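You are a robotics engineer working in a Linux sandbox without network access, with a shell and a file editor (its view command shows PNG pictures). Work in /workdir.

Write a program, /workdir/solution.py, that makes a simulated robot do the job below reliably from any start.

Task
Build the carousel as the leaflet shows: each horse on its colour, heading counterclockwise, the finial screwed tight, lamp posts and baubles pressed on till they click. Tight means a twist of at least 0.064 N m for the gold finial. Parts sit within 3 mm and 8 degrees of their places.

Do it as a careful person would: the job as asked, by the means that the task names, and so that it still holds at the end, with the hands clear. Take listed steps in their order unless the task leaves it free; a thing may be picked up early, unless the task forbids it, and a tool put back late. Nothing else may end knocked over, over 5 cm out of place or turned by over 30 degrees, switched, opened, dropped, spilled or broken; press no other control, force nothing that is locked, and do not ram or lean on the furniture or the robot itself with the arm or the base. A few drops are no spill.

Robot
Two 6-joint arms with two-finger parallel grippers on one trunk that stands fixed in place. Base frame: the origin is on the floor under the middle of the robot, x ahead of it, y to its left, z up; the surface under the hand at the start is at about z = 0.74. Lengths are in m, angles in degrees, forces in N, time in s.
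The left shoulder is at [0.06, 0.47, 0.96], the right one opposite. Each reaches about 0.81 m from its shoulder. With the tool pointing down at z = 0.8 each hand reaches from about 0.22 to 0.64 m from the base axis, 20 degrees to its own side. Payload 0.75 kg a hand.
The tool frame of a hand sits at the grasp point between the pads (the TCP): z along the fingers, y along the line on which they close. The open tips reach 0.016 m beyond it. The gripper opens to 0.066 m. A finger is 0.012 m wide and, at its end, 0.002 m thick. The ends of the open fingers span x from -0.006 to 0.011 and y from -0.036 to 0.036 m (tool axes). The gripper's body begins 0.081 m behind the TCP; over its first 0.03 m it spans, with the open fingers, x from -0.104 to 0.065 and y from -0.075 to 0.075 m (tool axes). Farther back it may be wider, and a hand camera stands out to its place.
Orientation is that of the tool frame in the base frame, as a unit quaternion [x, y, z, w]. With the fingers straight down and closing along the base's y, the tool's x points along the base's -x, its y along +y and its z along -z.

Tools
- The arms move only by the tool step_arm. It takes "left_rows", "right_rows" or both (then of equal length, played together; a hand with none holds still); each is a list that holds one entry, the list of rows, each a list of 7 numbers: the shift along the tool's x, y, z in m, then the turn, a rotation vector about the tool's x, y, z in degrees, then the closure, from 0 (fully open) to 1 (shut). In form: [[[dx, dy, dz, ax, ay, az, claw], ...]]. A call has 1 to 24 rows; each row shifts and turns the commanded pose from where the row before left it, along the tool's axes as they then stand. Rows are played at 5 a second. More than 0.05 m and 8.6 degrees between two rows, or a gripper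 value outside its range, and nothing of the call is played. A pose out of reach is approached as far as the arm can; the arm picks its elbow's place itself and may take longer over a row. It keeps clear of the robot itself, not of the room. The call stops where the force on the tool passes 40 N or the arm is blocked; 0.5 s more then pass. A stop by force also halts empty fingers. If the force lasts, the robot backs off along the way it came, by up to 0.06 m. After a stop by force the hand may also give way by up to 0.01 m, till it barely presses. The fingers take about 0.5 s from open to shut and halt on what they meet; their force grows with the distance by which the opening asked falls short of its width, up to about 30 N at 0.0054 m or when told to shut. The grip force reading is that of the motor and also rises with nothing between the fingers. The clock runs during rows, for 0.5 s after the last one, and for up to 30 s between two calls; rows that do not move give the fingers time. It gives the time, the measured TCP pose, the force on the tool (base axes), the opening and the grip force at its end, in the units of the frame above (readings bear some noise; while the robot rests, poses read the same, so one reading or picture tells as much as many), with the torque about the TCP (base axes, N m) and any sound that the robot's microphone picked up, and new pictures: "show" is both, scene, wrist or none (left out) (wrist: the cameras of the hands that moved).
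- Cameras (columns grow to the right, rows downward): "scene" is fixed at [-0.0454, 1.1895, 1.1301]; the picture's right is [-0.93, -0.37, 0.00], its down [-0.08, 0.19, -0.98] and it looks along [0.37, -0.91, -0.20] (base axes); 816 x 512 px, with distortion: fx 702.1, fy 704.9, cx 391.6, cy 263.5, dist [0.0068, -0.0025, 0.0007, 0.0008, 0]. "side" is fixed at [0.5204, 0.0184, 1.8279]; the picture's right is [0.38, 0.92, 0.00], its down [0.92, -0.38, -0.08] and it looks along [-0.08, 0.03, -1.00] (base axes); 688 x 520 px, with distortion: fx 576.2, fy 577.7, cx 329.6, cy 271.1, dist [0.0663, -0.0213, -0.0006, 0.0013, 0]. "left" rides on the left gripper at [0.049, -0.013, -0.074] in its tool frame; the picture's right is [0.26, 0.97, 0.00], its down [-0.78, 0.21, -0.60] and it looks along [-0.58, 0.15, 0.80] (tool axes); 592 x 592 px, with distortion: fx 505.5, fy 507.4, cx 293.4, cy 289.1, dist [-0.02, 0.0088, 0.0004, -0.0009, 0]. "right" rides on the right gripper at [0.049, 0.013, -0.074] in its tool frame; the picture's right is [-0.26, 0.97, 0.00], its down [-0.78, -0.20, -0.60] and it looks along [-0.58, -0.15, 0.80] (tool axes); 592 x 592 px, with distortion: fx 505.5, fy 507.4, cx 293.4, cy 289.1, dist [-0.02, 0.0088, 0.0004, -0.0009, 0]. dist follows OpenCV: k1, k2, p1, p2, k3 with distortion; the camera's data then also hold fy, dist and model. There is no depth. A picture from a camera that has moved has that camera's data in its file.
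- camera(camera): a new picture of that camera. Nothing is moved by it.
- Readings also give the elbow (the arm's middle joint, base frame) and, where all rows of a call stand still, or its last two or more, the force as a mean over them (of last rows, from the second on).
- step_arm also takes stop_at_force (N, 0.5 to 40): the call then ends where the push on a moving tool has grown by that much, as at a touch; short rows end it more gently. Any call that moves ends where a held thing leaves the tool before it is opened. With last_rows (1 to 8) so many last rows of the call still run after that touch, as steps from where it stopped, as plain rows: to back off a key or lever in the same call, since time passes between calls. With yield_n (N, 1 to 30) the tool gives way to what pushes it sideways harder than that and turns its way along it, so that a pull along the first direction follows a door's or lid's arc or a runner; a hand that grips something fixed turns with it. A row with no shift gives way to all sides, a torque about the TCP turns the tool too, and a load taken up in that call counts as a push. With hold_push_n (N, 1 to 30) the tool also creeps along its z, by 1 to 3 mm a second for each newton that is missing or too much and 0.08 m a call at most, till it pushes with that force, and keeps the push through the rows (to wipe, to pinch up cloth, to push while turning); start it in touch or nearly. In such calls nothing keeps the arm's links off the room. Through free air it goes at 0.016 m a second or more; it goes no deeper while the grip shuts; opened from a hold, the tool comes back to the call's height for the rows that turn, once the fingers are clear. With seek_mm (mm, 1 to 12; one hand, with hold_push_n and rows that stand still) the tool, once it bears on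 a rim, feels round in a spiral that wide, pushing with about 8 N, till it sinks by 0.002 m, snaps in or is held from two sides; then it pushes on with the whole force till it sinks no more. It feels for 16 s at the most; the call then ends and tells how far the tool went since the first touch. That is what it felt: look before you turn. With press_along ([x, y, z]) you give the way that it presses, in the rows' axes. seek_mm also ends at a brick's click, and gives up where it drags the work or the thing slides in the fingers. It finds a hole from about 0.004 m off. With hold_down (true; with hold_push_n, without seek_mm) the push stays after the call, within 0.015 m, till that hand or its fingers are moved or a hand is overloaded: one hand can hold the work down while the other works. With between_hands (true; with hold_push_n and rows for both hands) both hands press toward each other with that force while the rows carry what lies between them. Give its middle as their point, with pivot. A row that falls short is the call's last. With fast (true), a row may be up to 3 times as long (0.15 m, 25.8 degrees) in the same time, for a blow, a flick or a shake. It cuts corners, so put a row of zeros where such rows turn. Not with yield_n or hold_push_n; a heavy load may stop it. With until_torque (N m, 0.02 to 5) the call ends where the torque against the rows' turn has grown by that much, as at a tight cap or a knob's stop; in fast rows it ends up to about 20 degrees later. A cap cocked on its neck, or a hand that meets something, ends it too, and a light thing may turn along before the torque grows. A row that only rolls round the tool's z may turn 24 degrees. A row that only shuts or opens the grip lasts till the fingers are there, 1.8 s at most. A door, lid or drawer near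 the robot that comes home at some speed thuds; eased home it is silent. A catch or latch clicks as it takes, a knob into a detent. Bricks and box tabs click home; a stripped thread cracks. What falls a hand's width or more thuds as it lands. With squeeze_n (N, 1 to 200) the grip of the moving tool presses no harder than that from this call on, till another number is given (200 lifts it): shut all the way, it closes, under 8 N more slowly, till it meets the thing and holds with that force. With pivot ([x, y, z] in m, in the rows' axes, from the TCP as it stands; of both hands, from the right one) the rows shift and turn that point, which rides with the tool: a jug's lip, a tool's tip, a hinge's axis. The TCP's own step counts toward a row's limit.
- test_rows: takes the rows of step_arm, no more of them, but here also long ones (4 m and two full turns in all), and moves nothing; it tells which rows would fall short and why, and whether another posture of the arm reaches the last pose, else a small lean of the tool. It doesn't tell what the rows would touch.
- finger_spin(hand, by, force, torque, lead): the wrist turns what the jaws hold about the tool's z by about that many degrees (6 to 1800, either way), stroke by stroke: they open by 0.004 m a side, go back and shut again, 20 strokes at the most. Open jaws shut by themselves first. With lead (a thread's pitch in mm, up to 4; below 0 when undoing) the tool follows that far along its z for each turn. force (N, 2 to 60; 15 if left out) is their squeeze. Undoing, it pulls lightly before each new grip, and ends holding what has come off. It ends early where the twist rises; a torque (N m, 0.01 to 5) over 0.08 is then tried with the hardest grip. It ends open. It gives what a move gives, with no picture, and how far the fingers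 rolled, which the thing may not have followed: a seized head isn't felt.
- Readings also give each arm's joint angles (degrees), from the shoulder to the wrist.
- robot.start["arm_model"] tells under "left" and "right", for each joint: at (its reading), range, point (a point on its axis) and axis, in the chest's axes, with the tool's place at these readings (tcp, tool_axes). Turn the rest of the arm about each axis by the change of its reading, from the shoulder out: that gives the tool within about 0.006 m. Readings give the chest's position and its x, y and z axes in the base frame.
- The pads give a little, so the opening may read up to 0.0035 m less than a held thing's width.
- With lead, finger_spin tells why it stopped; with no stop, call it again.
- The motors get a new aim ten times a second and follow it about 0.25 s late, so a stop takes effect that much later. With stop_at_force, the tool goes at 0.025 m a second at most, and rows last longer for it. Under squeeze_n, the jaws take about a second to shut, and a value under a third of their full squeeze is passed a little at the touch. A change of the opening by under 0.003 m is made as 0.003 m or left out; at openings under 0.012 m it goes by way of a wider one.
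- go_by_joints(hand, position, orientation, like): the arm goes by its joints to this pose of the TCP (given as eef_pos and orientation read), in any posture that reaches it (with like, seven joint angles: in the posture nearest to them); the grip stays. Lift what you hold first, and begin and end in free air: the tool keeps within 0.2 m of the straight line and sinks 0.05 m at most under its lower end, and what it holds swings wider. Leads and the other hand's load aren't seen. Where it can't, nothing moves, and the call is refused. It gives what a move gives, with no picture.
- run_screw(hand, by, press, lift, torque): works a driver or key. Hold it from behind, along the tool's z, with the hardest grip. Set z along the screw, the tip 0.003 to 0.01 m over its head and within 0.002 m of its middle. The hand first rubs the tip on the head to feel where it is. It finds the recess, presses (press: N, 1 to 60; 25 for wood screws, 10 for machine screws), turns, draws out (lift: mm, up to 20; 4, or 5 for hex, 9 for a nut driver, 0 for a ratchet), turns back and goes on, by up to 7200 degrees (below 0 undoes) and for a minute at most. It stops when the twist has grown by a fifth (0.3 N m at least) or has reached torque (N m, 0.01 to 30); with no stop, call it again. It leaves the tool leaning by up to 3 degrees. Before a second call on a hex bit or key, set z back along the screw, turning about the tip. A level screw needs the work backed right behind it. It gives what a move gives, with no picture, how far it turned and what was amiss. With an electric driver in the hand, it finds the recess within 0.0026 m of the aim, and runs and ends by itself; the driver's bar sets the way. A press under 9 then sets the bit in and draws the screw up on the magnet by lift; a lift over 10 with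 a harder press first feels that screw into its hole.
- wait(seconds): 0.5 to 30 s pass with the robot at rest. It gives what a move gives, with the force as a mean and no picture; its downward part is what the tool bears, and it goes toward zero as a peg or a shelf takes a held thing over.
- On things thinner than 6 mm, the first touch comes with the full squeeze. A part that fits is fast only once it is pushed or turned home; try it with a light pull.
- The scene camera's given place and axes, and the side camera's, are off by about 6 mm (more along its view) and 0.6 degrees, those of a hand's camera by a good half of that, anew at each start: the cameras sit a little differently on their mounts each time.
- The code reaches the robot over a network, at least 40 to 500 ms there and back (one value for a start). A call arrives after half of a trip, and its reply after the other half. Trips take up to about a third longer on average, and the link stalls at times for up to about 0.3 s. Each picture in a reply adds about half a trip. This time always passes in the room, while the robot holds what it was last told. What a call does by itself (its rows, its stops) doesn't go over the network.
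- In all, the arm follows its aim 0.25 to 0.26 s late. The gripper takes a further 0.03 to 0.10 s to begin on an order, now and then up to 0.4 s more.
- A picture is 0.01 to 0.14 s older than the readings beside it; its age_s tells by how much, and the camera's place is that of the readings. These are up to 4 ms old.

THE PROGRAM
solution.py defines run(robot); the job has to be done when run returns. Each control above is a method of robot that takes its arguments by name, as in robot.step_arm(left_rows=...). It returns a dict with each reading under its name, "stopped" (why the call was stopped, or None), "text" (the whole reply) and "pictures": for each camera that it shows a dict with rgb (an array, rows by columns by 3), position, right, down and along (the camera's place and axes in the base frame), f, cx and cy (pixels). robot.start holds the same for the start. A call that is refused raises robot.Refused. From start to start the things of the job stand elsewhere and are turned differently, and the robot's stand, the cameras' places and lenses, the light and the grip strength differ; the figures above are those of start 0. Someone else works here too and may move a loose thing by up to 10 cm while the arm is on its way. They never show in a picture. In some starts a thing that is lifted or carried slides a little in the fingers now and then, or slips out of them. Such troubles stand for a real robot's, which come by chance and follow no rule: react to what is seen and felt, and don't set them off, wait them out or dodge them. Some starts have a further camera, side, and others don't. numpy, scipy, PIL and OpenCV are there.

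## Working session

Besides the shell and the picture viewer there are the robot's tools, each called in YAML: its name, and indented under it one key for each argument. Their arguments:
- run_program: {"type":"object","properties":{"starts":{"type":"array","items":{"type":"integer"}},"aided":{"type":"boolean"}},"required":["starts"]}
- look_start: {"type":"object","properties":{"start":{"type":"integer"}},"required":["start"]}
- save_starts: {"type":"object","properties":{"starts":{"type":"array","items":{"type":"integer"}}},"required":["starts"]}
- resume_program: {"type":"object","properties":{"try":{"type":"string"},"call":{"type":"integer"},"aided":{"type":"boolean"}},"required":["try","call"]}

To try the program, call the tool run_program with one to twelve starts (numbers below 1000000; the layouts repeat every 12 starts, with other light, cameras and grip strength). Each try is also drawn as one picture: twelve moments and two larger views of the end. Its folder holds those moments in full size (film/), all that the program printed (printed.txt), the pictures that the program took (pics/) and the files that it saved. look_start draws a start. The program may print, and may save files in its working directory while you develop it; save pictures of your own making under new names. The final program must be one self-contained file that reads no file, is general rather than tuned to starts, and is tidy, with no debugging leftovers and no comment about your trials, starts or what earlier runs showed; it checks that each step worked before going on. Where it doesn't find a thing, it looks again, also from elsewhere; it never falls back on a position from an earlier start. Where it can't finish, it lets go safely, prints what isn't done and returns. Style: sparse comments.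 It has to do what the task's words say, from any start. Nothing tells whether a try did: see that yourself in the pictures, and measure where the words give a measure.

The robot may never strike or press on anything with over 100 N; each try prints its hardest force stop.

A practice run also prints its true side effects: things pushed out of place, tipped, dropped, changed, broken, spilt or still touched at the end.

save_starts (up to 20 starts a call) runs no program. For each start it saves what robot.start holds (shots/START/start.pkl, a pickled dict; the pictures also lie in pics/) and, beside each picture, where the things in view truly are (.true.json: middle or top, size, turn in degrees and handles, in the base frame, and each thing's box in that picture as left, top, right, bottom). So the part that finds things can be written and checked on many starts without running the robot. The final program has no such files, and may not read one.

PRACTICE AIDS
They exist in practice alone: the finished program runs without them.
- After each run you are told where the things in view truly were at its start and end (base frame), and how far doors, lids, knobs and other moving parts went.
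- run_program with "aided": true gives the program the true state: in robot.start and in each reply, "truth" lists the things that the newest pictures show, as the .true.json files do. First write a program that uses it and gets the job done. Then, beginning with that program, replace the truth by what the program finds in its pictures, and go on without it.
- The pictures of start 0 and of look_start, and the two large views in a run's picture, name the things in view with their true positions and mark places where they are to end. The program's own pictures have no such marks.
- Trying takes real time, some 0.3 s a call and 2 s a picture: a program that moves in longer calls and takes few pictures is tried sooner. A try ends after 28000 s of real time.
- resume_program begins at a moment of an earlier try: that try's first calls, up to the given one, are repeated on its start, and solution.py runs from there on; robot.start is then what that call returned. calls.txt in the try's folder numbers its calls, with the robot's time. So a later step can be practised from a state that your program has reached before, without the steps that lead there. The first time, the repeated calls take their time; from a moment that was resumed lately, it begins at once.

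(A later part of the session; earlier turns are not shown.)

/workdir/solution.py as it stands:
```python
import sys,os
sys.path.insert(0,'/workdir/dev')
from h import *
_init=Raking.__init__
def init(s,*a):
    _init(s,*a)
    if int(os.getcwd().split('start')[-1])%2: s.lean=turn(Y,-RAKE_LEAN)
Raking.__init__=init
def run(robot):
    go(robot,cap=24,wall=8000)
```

run_program:
  starts: [204,205,206,207,208,209,210,211,212,213,214,215]
  aided: true

```text
start 204: the program ran to its end; ended at 1805 s after 1144 calls; force stops 0; side effects: none; picture: runs/043_start204/film.png
truly, at the start (base frame, m): pink horse middle [0.371, -0.019, 0.784], turned 127.0 degrees; teal horse middle [0.383, 0.048, 0.784], turned -172.0 degrees; purple horse middle [0.53, -0.045, 0.789], turned -90.0 degrees; white horse middle [0.31, -0.138, 0.784], turned 173.0 degrees; lower column middle [0.474, -0.33, 0.765], turned -93.0 degrees; upper column middle [0.53, -0.195, 0.797], turned -90.0 degrees; striped canopy middle [0.39, 0.314, 0.772], turned -11.0 degrees; lamp post middle [0.653, -0.068, 0.753], turned -6.0 degrees; lamp post middle [0.578, -0.094, 0.759], turned -20.0 degrees; lamp post middle [0.605, 0.199, 0.759], turned -74.0 degrees; lamp post middle [0.578, -0.155, 0.759], turned 57.0 degrees; gold finial middle [0.404, 0.19, 0.752], turned 78.0 degrees; purple bauble middle [0.572, 0.396, 0.76], turned 142.0 degrees; purple bauble middle [0.627, 0.343, 0.763], turned -90.0 degrees; purple bauble middle [0.629, 0.073, 0.76], turned -143.0 degrees; purple bauble middle [0.666, 0.113, 0.748], turned -91.0 degrees
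truly, at the end (base frame, m): pink horse middle [0.477, 0.095, 0.824], turned -91.0 degrees; teal horse middle [0.53, 0.051, 0.824], turned -1.0 degrees; purple horse middle [0.573, 0.104, 0.824], turned 90.0 degrees; white horse middle [0.521, 0.147, 0.824], turned 180.0 degrees; lower column middle [0.525, 0.1, 0.805], turned 0.0 degrees; upper column middle [0.524, 0.1, 0.872], turned 0.0 degrees; striped canopy middle [0.525, 0.101, 0.893], turned 91.0 degrees; lamp post middle [0.478, 0.053, 0.813], turned 63.0 degrees; lamp post middle [0.478, 0.147, 0.813], turned -143.0 degrees; lamp post middle [0.572, 0.052, 0.813], turned 152.0 degrees; lamp post middle [0.572, 0.146, 0.813], turned 53.0 degrees; gold finial middle [0.524, 0.1, 0.933], turned -30.0 degrees; purple bauble middle [0.524, 0.155, 0.902], turned 70.0 degrees; purple bauble middle [0.471, 0.1, 0.902], turned -152.0 degrees; purple bauble middle [0.525, 0.047, 0.902], turned 74.0 degrees; purple bauble middle [0.579, 0.101, 0.902], turned 103.0 degrees
done 16 t1805 ok

start 205: the program ran to its end; ended at 1661 s after 879 calls; force stops 1, the hardest at 40 N; side effects: none; picture: runs/043_start205/film.png
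truly, at the start (base frame, m): pink horse middle [0.318, -0.239, 0.784], turned -108.0 degrees; teal horse middle [0.355, -0.107, 0.784], turned 8.0 degrees; purple horse middle [0.53, -0.245, 0.789], turned -90.0 degrees; white horse middle [0.325, -0.159, 0.784], turned -109.0 degrees; lower column middle [0.462, -0.452, 0.765], turned -54.0 degrees; upper column middle [0.355, -0.412, 0.757], turned -67.0 degrees; striped canopy middle [0.427, 0.092, 0.775], turned 3.0 degrees; lamp post middle [0.629, -0.318, 0.759], turned -18.0 degrees; lamp post middle [0.676, -0.306, 0.747], turned 38.0 degrees; lamp post middle [0.642, -0.192, 0.759], turned 58.0 degrees; lamp post middle [0.606, -0.402, 0.759], turned -65.0 degrees; gold finial middle [0.498, 0.212, 0.764], turned -125.0 degrees; purple bauble middle [0.565, 0.167, 0.76], turned 21.0 degrees; purple bauble middle [0.629, 0.172, 0.76], turned 72.0 degrees; purple bauble middle [0.638, -0.081, 0.76], turned -20.0 degrees; purple bauble middle [0.602, 0.09, 0.76], turned -58.0 degrees
truly, at the end (base frame, m): pink horse middle [0.473, -0.104, 0.824], turned -90.0 degrees; teal horse middle [0.53, -0.148, 0.824], turned 0.0 degrees; purple horse middle [0.573, -0.095, 0.824], turned 90.0 degrees; white horse middle [0.521, -0.052, 0.824], turned 178.0 degrees; lower column middle [0.525, -0.1, 0.805], turned -90.0 degrees; upper column middle [0.298, 0.091, 0.797], turned -50.0 degrees; striped canopy middle [0.314, 0.091, 0.783], turned 125.0 degrees; lamp post middle [0.572, -0.053, 0.813], turned 132.0 degrees; lamp post middle [0.478, -0.053, 0.813], turned -60.0 degrees; lamp post middle [0.478, -0.147, 0.813], turned 164.0 degrees; lamp post middle [0.572, -0.147, 0.813], turned -173.0 degrees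; gold finial middle [0.349, 0.091, 0.752], turned -1.0 degrees; purple bauble middle [0.565, 0.167, 0.76], turned 21.0 degrees; purple bauble middle [0.514, 0.294, 0.748], turned 133.0 degrees; purple bauble middle [0.299, 0.118, 0.748], turned -50.0 degrees; purple bauble middle [0.306, 0.047, 0.751], turned 80.0 degrees
done 11 t1661 END the canopy is not to be seen in its place

start 206: the program ran to its end; ended at 2199 s after 1535 calls; force stops 0; side effects: none; picture: runs/043_start206/film.png
truly, at the start (base frame, m): pink horse middle [0.345, -0.15, 0.784], turned 109.0 degrees; teal horse middle [0.322, -0.049, 0.784], turned -11.0 degrees; purple horse middle [0.358, 0.06, 0.784], turned 22.0 degrees; white horse middle [0.38, 0.003, 0.784], turned -103.0 degrees; lower column middle [0.37, -0.184, 0.757], turned 96.0 degrees; upper column middle [0.53, -0.195, 0.797], turned -90.0 degrees; striped canopy middle [0.51, 0.28, 0.775], turned -90.0 degrees; lamp post middle [0.644, 0.205, 0.759], turned -1.0 degrees; lamp post middle [0.62, -0.033, 0.759], turned -63.0 degrees; lamp post middle [0.558, -0.124, 0.759], turned 64.0 degrees; lamp post middle [0.655, -0.138, 0.753], turned -15.0 degrees; gold finial middle [0.389, 0.24, 0.752], turned -166.0 degrees; purple bauble middle [0.6, 0.386, 0.76], turned -147.0 degrees; purple bauble middle [0.627, 0.343, 0.763], turned -90.0 degrees; purple bauble middle [0.649, 0.311, 0.76], turned -89.0 degrees; purple bauble middle [0.627, 0.239, 0.763], turned -90.0 degrees
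truly, at the end (base frame, m): pink horse middle [0.477, 0.092, 0.824], turned -90.0 degrees; teal horse middle [0.53, 0.052, 0.824], turned 0.0 degrees; purple horse middle [0.573, 0.104, 0.824], turned 90.0 degrees; white horse middle [0.52, 0.148, 0.824], turned -180.0 degrees; lower column middle [0.37, -0.184, 0.757], turned 96.0 degrees; upper column middle [0.53, -0.195, 0.797], turned -90.0 degrees; striped canopy middle [0.51, 0.28, 0.775], turned -90.0 degrees; lamp post middle [0.572, 0.053, 0.813], turned 110.0 degrees; lamp post middle [0.478, 0.147, 0.813], turned -94.0 degrees; lamp post middle [0.572, 0.147, 0.813], turned -172.0 degrees; lamp post middle [0.478, 0.053, 0.813], turned -161.0 degrees; gold finial middle [0.389, 0.24, 0.752], turned -166.0 degrees; purple bauble middle [0.6, 0.386, 0.76], turned -147.0 degrees; purple bauble middle [0.627, 0.343, 0.763], turned -90.0 degrees; purple bauble middle [0.529, 0.491, 0.748], turned 135.0 degrees; purple bauble middle [0.349, 0.135, 0.751], turned -16.0 degrees
done 7 t2198 END no pink horse is to be found

start 207: the program ran to its end; ended at 2696 s after 1348 calls; force stops 0; side effects: none; picture: runs/043_start207/film.png
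truly, at the start (base frame, m): pink horse middle [0.465, -0.33, 0.789], turned -90.0 degrees; teal horse middle [0.367, -0.179, 0.784], turned -165.0 degrees; purple horse middle [0.357, -0.128, 0.784], turned -171.0 degrees; white horse middle [0.53, -0.33, 0.789], turned -90.0 degrees; lower column middle [0.448, -0.455, 0.765], turned 107.0 degrees; upper column middle [0.329, -0.313, 0.792], turned -138.0 degrees; striped canopy middle [0.468, 0.081, 0.775], turned 105.0 degrees; lamp post middle [0.664, -0.267, 0.747], turned -12.0 degrees; lamp post middle [0.636, -0.108, 0.759], turned 29.0 degrees; lamp post middle [0.642, -0.144, 0.757], turned 25.0 degrees; lamp post middle [0.653, -0.39, 0.755], turned -14.0 degrees; gold finial middle [0.536, 0.221, 0.764], turned -2.0 degrees; purple bauble middle [0.569, 0.195, 0.76], turned -167.0 degrees; purple bauble middle [0.627, 0.184, 0.76], turned -134.0 degrees; purple bauble middle [0.593, 0.114, 0.76], turned -75.0 degrees; purple bauble middle [0.59, -0.201, 0.76], turned -106.0 degrees
truly, at the end (base frame, m): pink horse middle [0.477, -0.104, 0.824], turned -90.0 degrees; teal horse middle [0.53, -0.148, 0.824], turned -2.0 degrees; purple horse middle [0.574, -0.095, 0.824], turned 89.0 degrees; white horse middle [0.521, -0.052, 0.824], turned 180.0 degrees; lower column middle [0.526, -0.1, 0.805], turned -90.0 degrees; upper column middle [0.526, -0.099, 0.872], turned 0.0 degrees; striped canopy middle [0.526, -0.099, 0.893], turned 91.0 degrees; lamp post middle [0.479, -0.053, 0.813], turned -94.0 degrees; lamp post middle [0.478, -0.147, 0.813], turned 161.0 degrees; lamp post middle [0.572, -0.147, 0.813], turned -171.0 degrees; lamp post middle [0.573, -0.053, 0.813], turned -177.0 degrees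; gold finial middle [0.526, -0.099, 0.933], turned 6.0 degrees; purple bauble middle [0.528, -0.153, 0.902], turned -104.0 degrees; purple bauble middle [0.525, -0.045, 0.902], turned 111.0 degrees; purple bauble middle [0.58, -0.097, 0.902], turned 10.0 degrees; purple bauble middle [0.472, -0.1, 0.902], turned 132.0 degrees
done 16 t2696 ok

start 208: the program ran to its end; ended at 610 s after 324 calls; force stops 0; side effects: none; picture: runs/043_start208/film.png
truly, at the start (base frame, m): pink horse middle [0.403, -0.268, 0.784], turned 68.0 degrees; teal horse middle [0.465, -0.145, 0.789], turned -90.0 degrees; purple horse middle [0.53, -0.145, 0.789], turned -90.0 degrees; white horse middle [0.53, -0.23, 0.789], turned -90.0 degrees; lower column middle [0.329, -0.373, 0.765], turned -146.0 degrees; upper column middle [0.341, -0.063, 0.792], turned 151.0 degrees; striped canopy middle [0.51, 0.18, 0.775], turned -90.0 degrees; lamp post middle [0.656, -0.185, 0.753], turned -60.0 degrees; lamp post middle [0.625, -0.068, 0.759], turned -22.0 degrees; lamp post middle [0.64, -0.222, 0.759], turned -74.0 degrees; lamp post middle [0.615, -0.302, 0.759], turned -3.0 degrees; gold finial middle [0.475, 0.308, 0.764], turned -32.0 degrees; purple bauble middle [0.611, 0.281, 0.76], turned 17.0 degrees; purple bauble middle [0.564, 0.297, 0.76], turned 66.0 degrees; purple bauble middle [0.682, 0.232, 0.748], turned 82.0 degrees; purple bauble middle [0.637, 0.094, 0.76], turned -37.0 degrees
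truly, at the end (base frame, m): pink horse middle [0.331, -0.167, 0.784], turned 30.0 degrees; teal horse middle [0.465, -0.144, 0.789], turned -90.0 degrees; purple horse middle [0.53, -0.145, 0.789], turned -90.0 degrees; white horse middle [0.53, -0.23, 0.789], turned -90.0 degrees; lower column middle [0.329, -0.373, 0.765], turned -146.0 degrees; upper column middle [0.341, -0.063, 0.792], turned 151.0 degrees; striped canopy middle [0.51, 0.18, 0.775], turned -90.0 degrees; lamp post middle [0.478, 0.047, 0.813], turned -117.0 degrees; lamp post middle [0.572, -0.047, 0.813], turned 167.0 degrees; lamp post middle [0.661, -0.377, 0.747], turned -86.0 degrees; lamp post middle [0.572, 0.047, 0.813], turned 67.0 degrees; gold finial middle [0.475, 0.308, 0.764], turned -32.0 degrees; purple bauble middle [0.611, 0.281, 0.76], turned 17.0 degrees; purple bauble middle [0.564, 0.297, 0.76], turned 66.0 degrees; purple bauble middle [0.35, 0.089, 0.748], turned -89.0 degrees; purple bauble middle [0.291, 0.048, 0.748], turned 104.0 degrees
done 3 t610 END the lamp post cannot be pushed

start 209: the program ran to its end; ended at 2090 s after 1301 calls; force stops 0; side effects: none; picture: runs/043_start209/film.png
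truly, at the start (base frame, m): pink horse middle [0.465, -0.23, 0.789], turned -90.0 degrees; teal horse middle [0.357, 0.0, 0.784], turned 0.0 degrees; purple horse middle [0.402, -0.081, 0.784], turned -87.0 degrees; white horse middle [0.53, -0.23, 0.789], turned -90.0 degrees; lower column middle [0.414, -0.408, 0.765], turned 160.0 degrees; upper column middle [0.342, -0.184, 0.757], turned 81.0 degrees; striped canopy middle [0.422, 0.226, 0.775], turned 16.0 degrees; lamp post middle [0.566, -0.174, 0.759], turned 9.0 degrees; lamp post middle [0.662, -0.084, 0.747], turned 0.0 degrees; lamp post middle [0.667, -0.178, 0.747], turned -28.0 degrees; lamp post middle [0.59, -0.267, 0.759], turned -14.0 degrees; gold finial middle [0.511, 0.344, 0.749], turned -162.0 degrees; purple bauble middle [0.601, 0.297, 0.76], turned 120.0 degrees; purple bauble middle [0.626, 0.233, 0.76], turned -10.0 degrees; purple bauble middle [0.631, 0.013, 0.76], turned -102.0 degrees; purple bauble middle [0.671, 0.133, 0.748], turned 112.0 degrees
truly, at the end (base frame, m): pink horse middle [0.477, -0.004, 0.824], turned -90.0 degrees; teal horse middle [0.529, -0.048, 0.824], turned -1.0 degrees; purple horse middle [0.574, 0.004, 0.824], turned 89.0 degrees; white horse middle [0.521, 0.049, 0.824], turned 179.0 degrees; lower column middle [0.525, 0.0, 0.805], turned 87.0 degrees; upper column middle [0.525, 0.0, 0.872], turned -95.0 degrees; striped canopy middle [0.525, 0.0, 0.893], turned 89.0 degrees; lamp post middle [0.479, 0.047, 0.813], turned -172.0 degrees; lamp post middle [0.478, -0.047, 0.813], turned -29.0 degrees; lamp post middle [0.573, 0.047, 0.813], turned 169.0 degrees; lamp post middle [0.572, -0.047, 0.813], turned -133.0 degrees; gold finial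 middle [0.525, 0.0, 0.933], turned -9.0 degrees; purple bauble middle [0.579, 0.0, 0.902], turned 83.0 degrees; purple bauble middle [0.524, -0.054, 0.902], turned 163.0 degrees; purple bauble middle [0.526, 0.054, 0.902], turned -75.0 degrees; purple bauble middle [0.471, 0.001, 0.902], turned 138.0 degrees
done 16 t2090 ok

start 210: the program ran to its end; ended at 1919 s after 1196 calls; force stops 0; side effects: none; picture: runs/043_start210/film.png
truly, at the start (base frame, m): pink horse middle [0.357, -0.256, 0.784], turned -129.0 degrees; teal horse middle [0.353, -0.022, 0.784], turned 3.0 degrees; purple horse middle [0.405, -0.149, 0.784], turned -46.0 degrees; white horse middle [0.343, -0.086, 0.784], turned -165.0 degrees; lower column middle [0.451, -0.403, 0.765], turned 129.0 degrees; upper column middle [0.53, -0.295, 0.797], turned -90.0 degrees; striped canopy middle [0.396, 0.218, 0.772], turned -94.0 degrees; lamp post middle [0.644, 0.066, 0.759], turned -47.0 degrees; lamp post middle [0.592, -0.216, 0.759], turned -76.0 degrees; lamp post middle [0.559, -0.217, 0.759], turned -43.0 degrees; lamp post middle [0.635, -0.3, 0.759], turned -29.0 degrees; gold finial middle [0.509, 0.359, 0.752], turned -173.0 degrees; purple bauble middle [0.627, 0.295, 0.763], turned -90.0 degrees; purple bauble middle [0.591, 0.278, 0.76], turned -4.0 degrees; purple bauble middle [0.662, 0.105, 0.748], turned 35.0 degrees; purple bauble middle [0.623, -0.149, 0.76], turned 114.0 degrees
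truly, at the end (base frame, m): pink horse middle [0.477, -0.005, 0.824], turned -90.0 degrees; teal horse middle [0.529, -0.048, 0.824], turned 0.0 degrees; purple horse middle [0.573, 0.004, 0.824], turned 90.0 degrees; white horse middle [0.52, 0.048, 0.824], turned -180.0 degrees; lower column middle [0.524, 0.0, 0.805], turned 180.0 degrees; upper column middle [0.524, 0.0, 0.872], turned -1.0 degrees; striped canopy middle [0.525, 0.0, 0.893], turned 1.0 degrees; lamp post middle [0.572, -0.047, 0.813], turned 176.0 degrees; lamp post middle [0.477, 0.046, 0.813], turned -162.0 degrees; lamp post middle [0.571, 0.047, 0.813], turned -113.0 degrees; lamp post middle [0.478, -0.048, 0.813], turned -130.0 degrees; gold finial middle [0.524, 0.0, 0.933], turned -3.0 degrees; purple bauble middle [0.524, 0.054, 0.902], turned 172.0 degrees; purple bauble middle [0.525, -0.054, 0.902], turned 174.0 degrees; purple bauble middle [0.579, 0.001, 0.902], turned 178.0 degrees; purple bauble middle [0.471, -0.001, 0.902], turned 113.0 degrees
done 16 t1919 ok

start 211: the program ran to its end; ended at 2113 s after 1037 calls; force stops 0; side effects: none; picture: runs/043_start211/film.png
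truly, at the start (base frame, m): pink horse middle [0.411, -0.026, 0.784], turned 45.0 degrees; teal horse middle [0.412, 0.04, 0.784], turned 43.0 degrees; purple horse middle [0.406, -0.172, 0.784], turned -7.0 degrees; white horse middle [0.403, -0.133, 0.784], turned -170.0 degrees; lower column middle [0.47, -0.279, 0.765], turned 88.0 degrees; upper column middle [0.53, -0.195, 0.797], turned -90.0 degrees; striped canopy middle [0.447, 0.307, 0.775], turned 107.0 degrees; lamp post middle [0.601, -0.048, 0.759], turned -144.0 degrees; lamp post middle [0.565, -0.089, 0.759], turned -65.0 degrees; lamp post middle [0.622, -0.085, 0.759], turned -26.0 degrees; lamp post middle [0.634, -0.186, 0.759], turned 68.0 degrees; gold finial middle [0.552, 0.473, 0.749], turned 177.0 degrees; purple bauble middle [0.598, 0.362, 0.76], turned -37.0 degrees; purple bauble middle [0.583, 0.398, 0.76], turned -165.0 degrees; purple bauble middle [0.637, -0.044, 0.76], turned 77.0 degrees; purple bauble middle [0.571, 0.288, 0.76], turned -107.0 degrees
truly, at the end (base frame, m): pink horse middle [0.478, 0.095, 0.824], turned -90.0 degrees; teal horse middle [0.53, 0.051, 0.824], turned 0.0 degrees; purple horse middle [0.574, 0.104, 0.824], turned 90.0 degrees; white horse middle [0.521, 0.147, 0.824], turned -180.0 degrees; lower column middle [0.525, 0.1, 0.805], turned 89.0 degrees; upper column middle [0.525, 0.1, 0.872], turned -2.0 degrees; striped canopy middle [0.525, 0.1, 0.893], turned -91.0 degrees; lamp post middle [0.478, 0.053, 0.813], turned -149.0 degrees; lamp post middle [0.573, 0.146, 0.813], turned 134.0 degrees; lamp post middle [0.572, 0.052, 0.813], turned -122.0 degrees; lamp post middle [0.479, 0.147, 0.813], turned -139.0 degrees; gold finial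 middle [0.525, 0.1, 0.933], turned 140.0 degrees; purple bauble middle [0.525, 0.046, 0.902], turned 173.0 degrees; purple bauble middle [0.471, 0.101, 0.902], turned 70.0 degrees; purple bauble middle [0.526, 0.154, 0.902], turned 86.0 degrees; purple bauble middle [0.579, 0.099, 0.902], turned 99.0 degrees
done 16 t2112 ok

start 212: the program ran to its end; ended at 2251 s after 1311 calls; force stops 0; side effects: none; picture: runs/043_start212/film.png
truly, at the start (base frame, m): pink horse middle [0.333, -0.226, 0.784], turned 164.0 degrees; teal horse middle [0.346, -0.063, 0.784], turned -31.0 degrees; purple horse middle [0.292, -0.125, 0.784], turned 37.0 degrees; white horse middle [0.53, -0.23, 0.789], turned -90.0 degrees; lower column middle [0.401, -0.328, 0.765], turned 119.0 degrees; upper column middle [0.53, -0.295, 0.797], turned -90.0 degrees; striped canopy middle [0.51, 0.18, 0.775], turned -90.0 degrees; lamp post middle [0.557, -0.162, 0.759], turned 9.0 degrees; lamp post middle [0.663, -0.085, 0.753], turned 29.0 degrees; lamp post middle [0.635, -0.199, 0.759], turned 4.0 degrees; lamp post middle [0.573, -0.277, 0.759], turned 59.0 degrees; gold finial middle [0.51, 0.295, 0.769], turned -90.0 degrees; purple bauble middle [0.593, 0.289, 0.76], turned 138.0 degrees; purple bauble middle [0.659, 0.24, 0.751], turned 18.0 degrees; purple bauble middle [0.662, 0.075, 0.748], turned 81.0 degrees; purple bauble middle [0.575, -0.11, 0.76], turned 162.0 degrees
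truly, at the end (base frame, m): pink horse middle [0.477, -0.004, 0.824], turned -91.0 degrees; teal horse middle [0.53, -0.048, 0.824], turned 0.0 degrees; purple horse middle [0.574, 0.004, 0.824], turned 89.0 degrees; white horse middle [0.522, 0.048, 0.824], turned 180.0 degrees; lower column middle [0.526, 0.0, 0.805], turned -90.0 degrees; upper column middle [0.526, 0.001, 0.872], turned 0.0 degrees; striped canopy middle [0.526, 0.001, 0.893], turned 1.0 degrees; lamp post middle [0.573, 0.047, 0.813], turned 113.0 degrees; lamp post middle [0.479, 0.047, 0.813], turned -160.0 degrees; lamp post middle [0.478, -0.047, 0.813], turned 104.0 degrees; lamp post middle [0.572, -0.047, 0.813], turned -136.0 degrees; gold finial middle [0.526, 0.001, 0.933], turned 46.0 degrees; purple bauble middle [0.525, 0.055, 0.902], turned 69.0 degrees; purple bauble middle [0.58, 0.002, 0.902], turned -85.0 degrees; purple bauble middle [0.527, -0.053, 0.902], turned 169.0 degrees; purple bauble middle [0.472, 0.0, 0.902], turned 76.0 degrees
done 16 t2251 ok

start 213: the program ran to its end; ended at 1884 s after 1195 calls; force stops 0; side effects: none; picture: runs/043_start213/film.png
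truly, at the start (base frame, m): pink horse middle [0.386, -0.015, 0.784], turned 70.0 degrees; teal horse middle [0.465, -0.145, 0.789], turned -90.0 degrees; purple horse middle [0.342, -0.16, 0.784], turned 114.0 degrees; white horse middle [0.53, -0.23, 0.789], turned -90.0 degrees; lower column middle [0.431, -0.381, 0.757], turned -5.0 degrees; upper column middle [0.53, -0.295, 0.797], turned -90.0 degrees; striped canopy middle [0.406, 0.203, 0.773], turned 93.0 degrees; lamp post middle [0.577, 0.113, 0.759], turned 35.0 degrees; lamp post middle [0.555, -0.183, 0.759], turned 83.0 degrees; lamp post middle [0.651, -0.153, 0.755], turned 6.0 degrees; lamp post middle [0.558, -0.255, 0.759], turned -55.0 degrees; gold finial middle [0.41, 0.088, 0.749], turned 105.0 degrees; purple bauble middle [0.584, 0.232, 0.76], turned -172.0 degrees; purple bauble middle [0.634, 0.276, 0.76], turned -100.0 degrees; purple bauble middle [0.642, 0.027, 0.76], turned -60.0 degrees; purple bauble middle [0.585, -0.125, 0.76], turned 156.0 degrees
truly, at the end (base frame, m): pink horse middle [0.478, -0.005, 0.824], turned -90.0 degrees; teal horse middle [0.53, -0.048, 0.824], turned 0.0 degrees; purple horse middle [0.573, 0.004, 0.824], turned 90.0 degrees; white horse middle [0.521, 0.048, 0.824], turned 180.0 degrees; lower column middle [0.526, 0.0, 0.805], turned 91.0 degrees; upper column middle [0.526, 0.0, 0.872], turned 4.0 degrees; striped canopy middle [0.525, 0.0, 0.893], turned 91.0 degrees; lamp post middle [0.572, -0.047, 0.813], turned 102.0 degrees; lamp post middle [0.479, 0.047, 0.813], turned -158.0 degrees; lamp post middle [0.573, 0.047, 0.813], turned -135.0 degrees; lamp post middle [0.478, -0.047, 0.813], turned -126.0 degrees; gold finial middle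 [0.526, 0.0, 0.933], turned 91.0 degrees; purple bauble middle [0.527, -0.054, 0.902], turned 101.0 degrees; purple bauble middle [0.472, -0.001, 0.902], turned 82.0 degrees; purple bauble middle [0.579, 0.001, 0.902], turned 137.0 degrees; purple bauble middle [0.524, 0.054, 0.902], turned -149.0 degrees
done 16 t1884 ok

start 214: the program ran to its end; ended at 2023 s after 1202 calls; force stops 0; side effects: none; picture: runs/043_start214/film.png
truly, at the start (base frame, m): pink horse middle [0.465, -0.33, 0.789], turned -90.0 degrees; teal horse middle [0.353, -0.358, 0.784], turned -132.0 degrees; purple horse middle [0.53, -0.245, 0.789], turned -90.0 degrees; white horse middle [0.409, -0.142, 0.784], turned -89.0 degrees; lower column middle [0.335, -0.426, 0.765], turned 145.0 degrees; upper column middle [0.33, -0.144, 0.792], turned -158.0 degrees; striped canopy middle [0.51, 0.08, 0.775], turned -90.0 degrees; lamp post middle [0.645, -0.139, 0.759], turned -38.0 degrees; lamp post middle [0.635, -0.051, 0.759], turned 67.0 degrees; lamp post middle [0.597, -0.205, 0.759], turned -11.0 degrees; lamp post middle [0.625, -0.373, 0.759], turned -20.0 degrees; gold finial middle [0.462, 0.202, 0.764], turned 78.0 degrees; purple bauble middle [0.598, 0.19, 0.76], turned -122.0 degrees; purple bauble middle [0.612, 0.152, 0.76], turned -23.0 degrees; purple bauble middle [0.677, 0.144, 0.748], turned -25.0 degrees; purple bauble middle [0.674, -0.213, 0.748], turned 178.0 degrees
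truly, at the end (base frame, m): pink horse middle [0.477, -0.105, 0.824], turned -90.0 degrees; teal horse middle [0.53, -0.148, 0.824], turned 0.0 degrees; purple horse middle [0.573, -0.096, 0.824], turned 90.0 degrees; white horse middle [0.521, -0.052, 0.824], turned 180.0 degrees; lower column middle [0.526, -0.1, 0.805], turned -1.0 degrees; upper column middle [0.526, -0.101, 0.872], turned -1.0 degrees; striped canopy middle [0.526, -0.1, 0.893], turned -180.0 degrees; lamp post middle [0.572, -0.053, 0.813], turned 172.0 degrees; lamp post middle [0.478, -0.147, 0.813], turned -146.0 degrees; lamp post middle [0.478, -0.053, 0.813], turned 159.0 degrees; lamp post middle [0.572, -0.147, 0.813], turned -93.0 degrees; gold finial middle [0.526, -0.101, 0.933], turned -116.0 degrees; purple bauble middle [0.525, -0.046, 0.902], turned 105.0 degrees; purple bauble middle [0.526, -0.154, 0.902], turned 143.0 degrees; purple bauble middle [0.58, -0.1, 0.902], turned -95.0 degrees; purple bauble middle [0.472, -0.101, 0.902], turned 120.0 degrees
done 16 t2023 ok

start 215: the program ran to its end; ended at 1515 s after 837 calls; force stops 1, the hardest at 41 N; side effects: none; picture: runs/043_start215/film.png
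truly, at the start (base frame, m): pink horse middle [0.465, -0.33, 0.789], turned -90.0 degrees; teal horse middle [0.405, -0.218, 0.784], turned -37.0 degrees; purple horse middle [0.365, -0.373, 0.784], turned -63.0 degrees; white horse middle [0.53, -0.33, 0.789], turned -90.0 degrees; lower column middle [0.472, -0.478, 0.765], turned -68.0 degrees; upper column middle [0.338, -0.098, 0.757], turned -109.0 degrees; striped canopy middle [0.51, 0.08, 0.775], turned -90.0 degrees; lamp post middle [0.571, -0.21, 0.759], turned -52.0 degrees; lamp post middle [0.569, -0.243, 0.759], turned 79.0 degrees; lamp post middle [0.612, -0.221, 0.759], turned 12.0 degrees; lamp post middle [0.608, -0.394, 0.759], turned -60.0 degrees; gold finial middle [0.547, 0.258, 0.757], turned 91.0 degrees; purple bauble middle [0.606, 0.209, 0.76], turned -130.0 degrees; purple bauble middle [0.612, 0.151, 0.76], turned -35.0 degrees; purple bauble middle [0.639, -0.063, 0.76], turned -92.0 degrees; purple bauble middle [0.641, -0.14, 0.76], turned 56.0 degrees
truly, at the end (base frame, m): pink horse middle [0.478, -0.104, 0.824], turned -90.0 degrees; teal horse middle [0.531, -0.147, 0.824], turned 0.0 degrees; purple horse middle [0.574, -0.095, 0.824], turned 90.0 degrees; white horse middle [0.522, -0.052, 0.824], turned -180.0 degrees; lower column middle [0.527, -0.099, 0.805], turned 90.0 degrees; upper column middle [0.526, 0.232, 0.793], turned 171.0 degrees; striped canopy middle [0.527, 0.248, 0.808], turned -146.0 degrees; lamp post middle [0.573, -0.146, 0.813], turned 167.0 degrees; lamp post middle [0.573, -0.052, 0.813], turned -108.0 degrees; lamp post middle [0.479, -0.053, 0.813], turned 169.0 degrees; lamp post middle [0.479, -0.147, 0.813], turned 141.0 degrees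; gold finial middle [0.342, -0.103, 0.757], turned -123.0 degrees; purple bauble middle [0.607, 0.21, 0.76], turned -129.0 degrees; purple bauble middle [0.311, 0.061, 0.748], turned 180.0 degrees; purple bauble middle [0.358, 0.115, 0.748], turned -97.0 degrees; purple bauble middle [0.297, -0.018, 0.748], turned 150.0 degrees
done 11 t1515 END the canopy is not to be seen in its place
```

```bash
cd /workdir && cp solution_040.py solution.py && ls && ls runs | tail -15 && wc -l src/*.py
```

```text
__pycache__
build.py
dev
mont.py
pics
runs
shots
solution.py
solution_030.py
solution_040.py
src
src_bak10
src_bak11
src_bak12
src_bak13
src_bak14
src_bak15
src_bak16
src_bak17
src_bak18
src_bak19
src_bak20
src_bak5
src_bak7
src_bak8
src_bak9
start0
v
042_start201
042_start202
042_start203
043_start204
043_start205
043_start206
043_start207
043_start208
043_start209
043_start210
043_start211
043_start212
043_start213
043_start214
043_start215
   111 src/10_core.py
   184 src/20_shapes.py
   253 src/30_vision.py
   309 src/40_arm.py
   186 src/50_room.py
    39 src/60_deck.py
   232 src/62_parts.py
   193 src/64_grips.py
   105 src/66_raking.py
   248 src/70_bench.py
   179 src/80_hands.py
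   287 src/85_fitting.py
   216 src/90_builder.py
  2542 total
```

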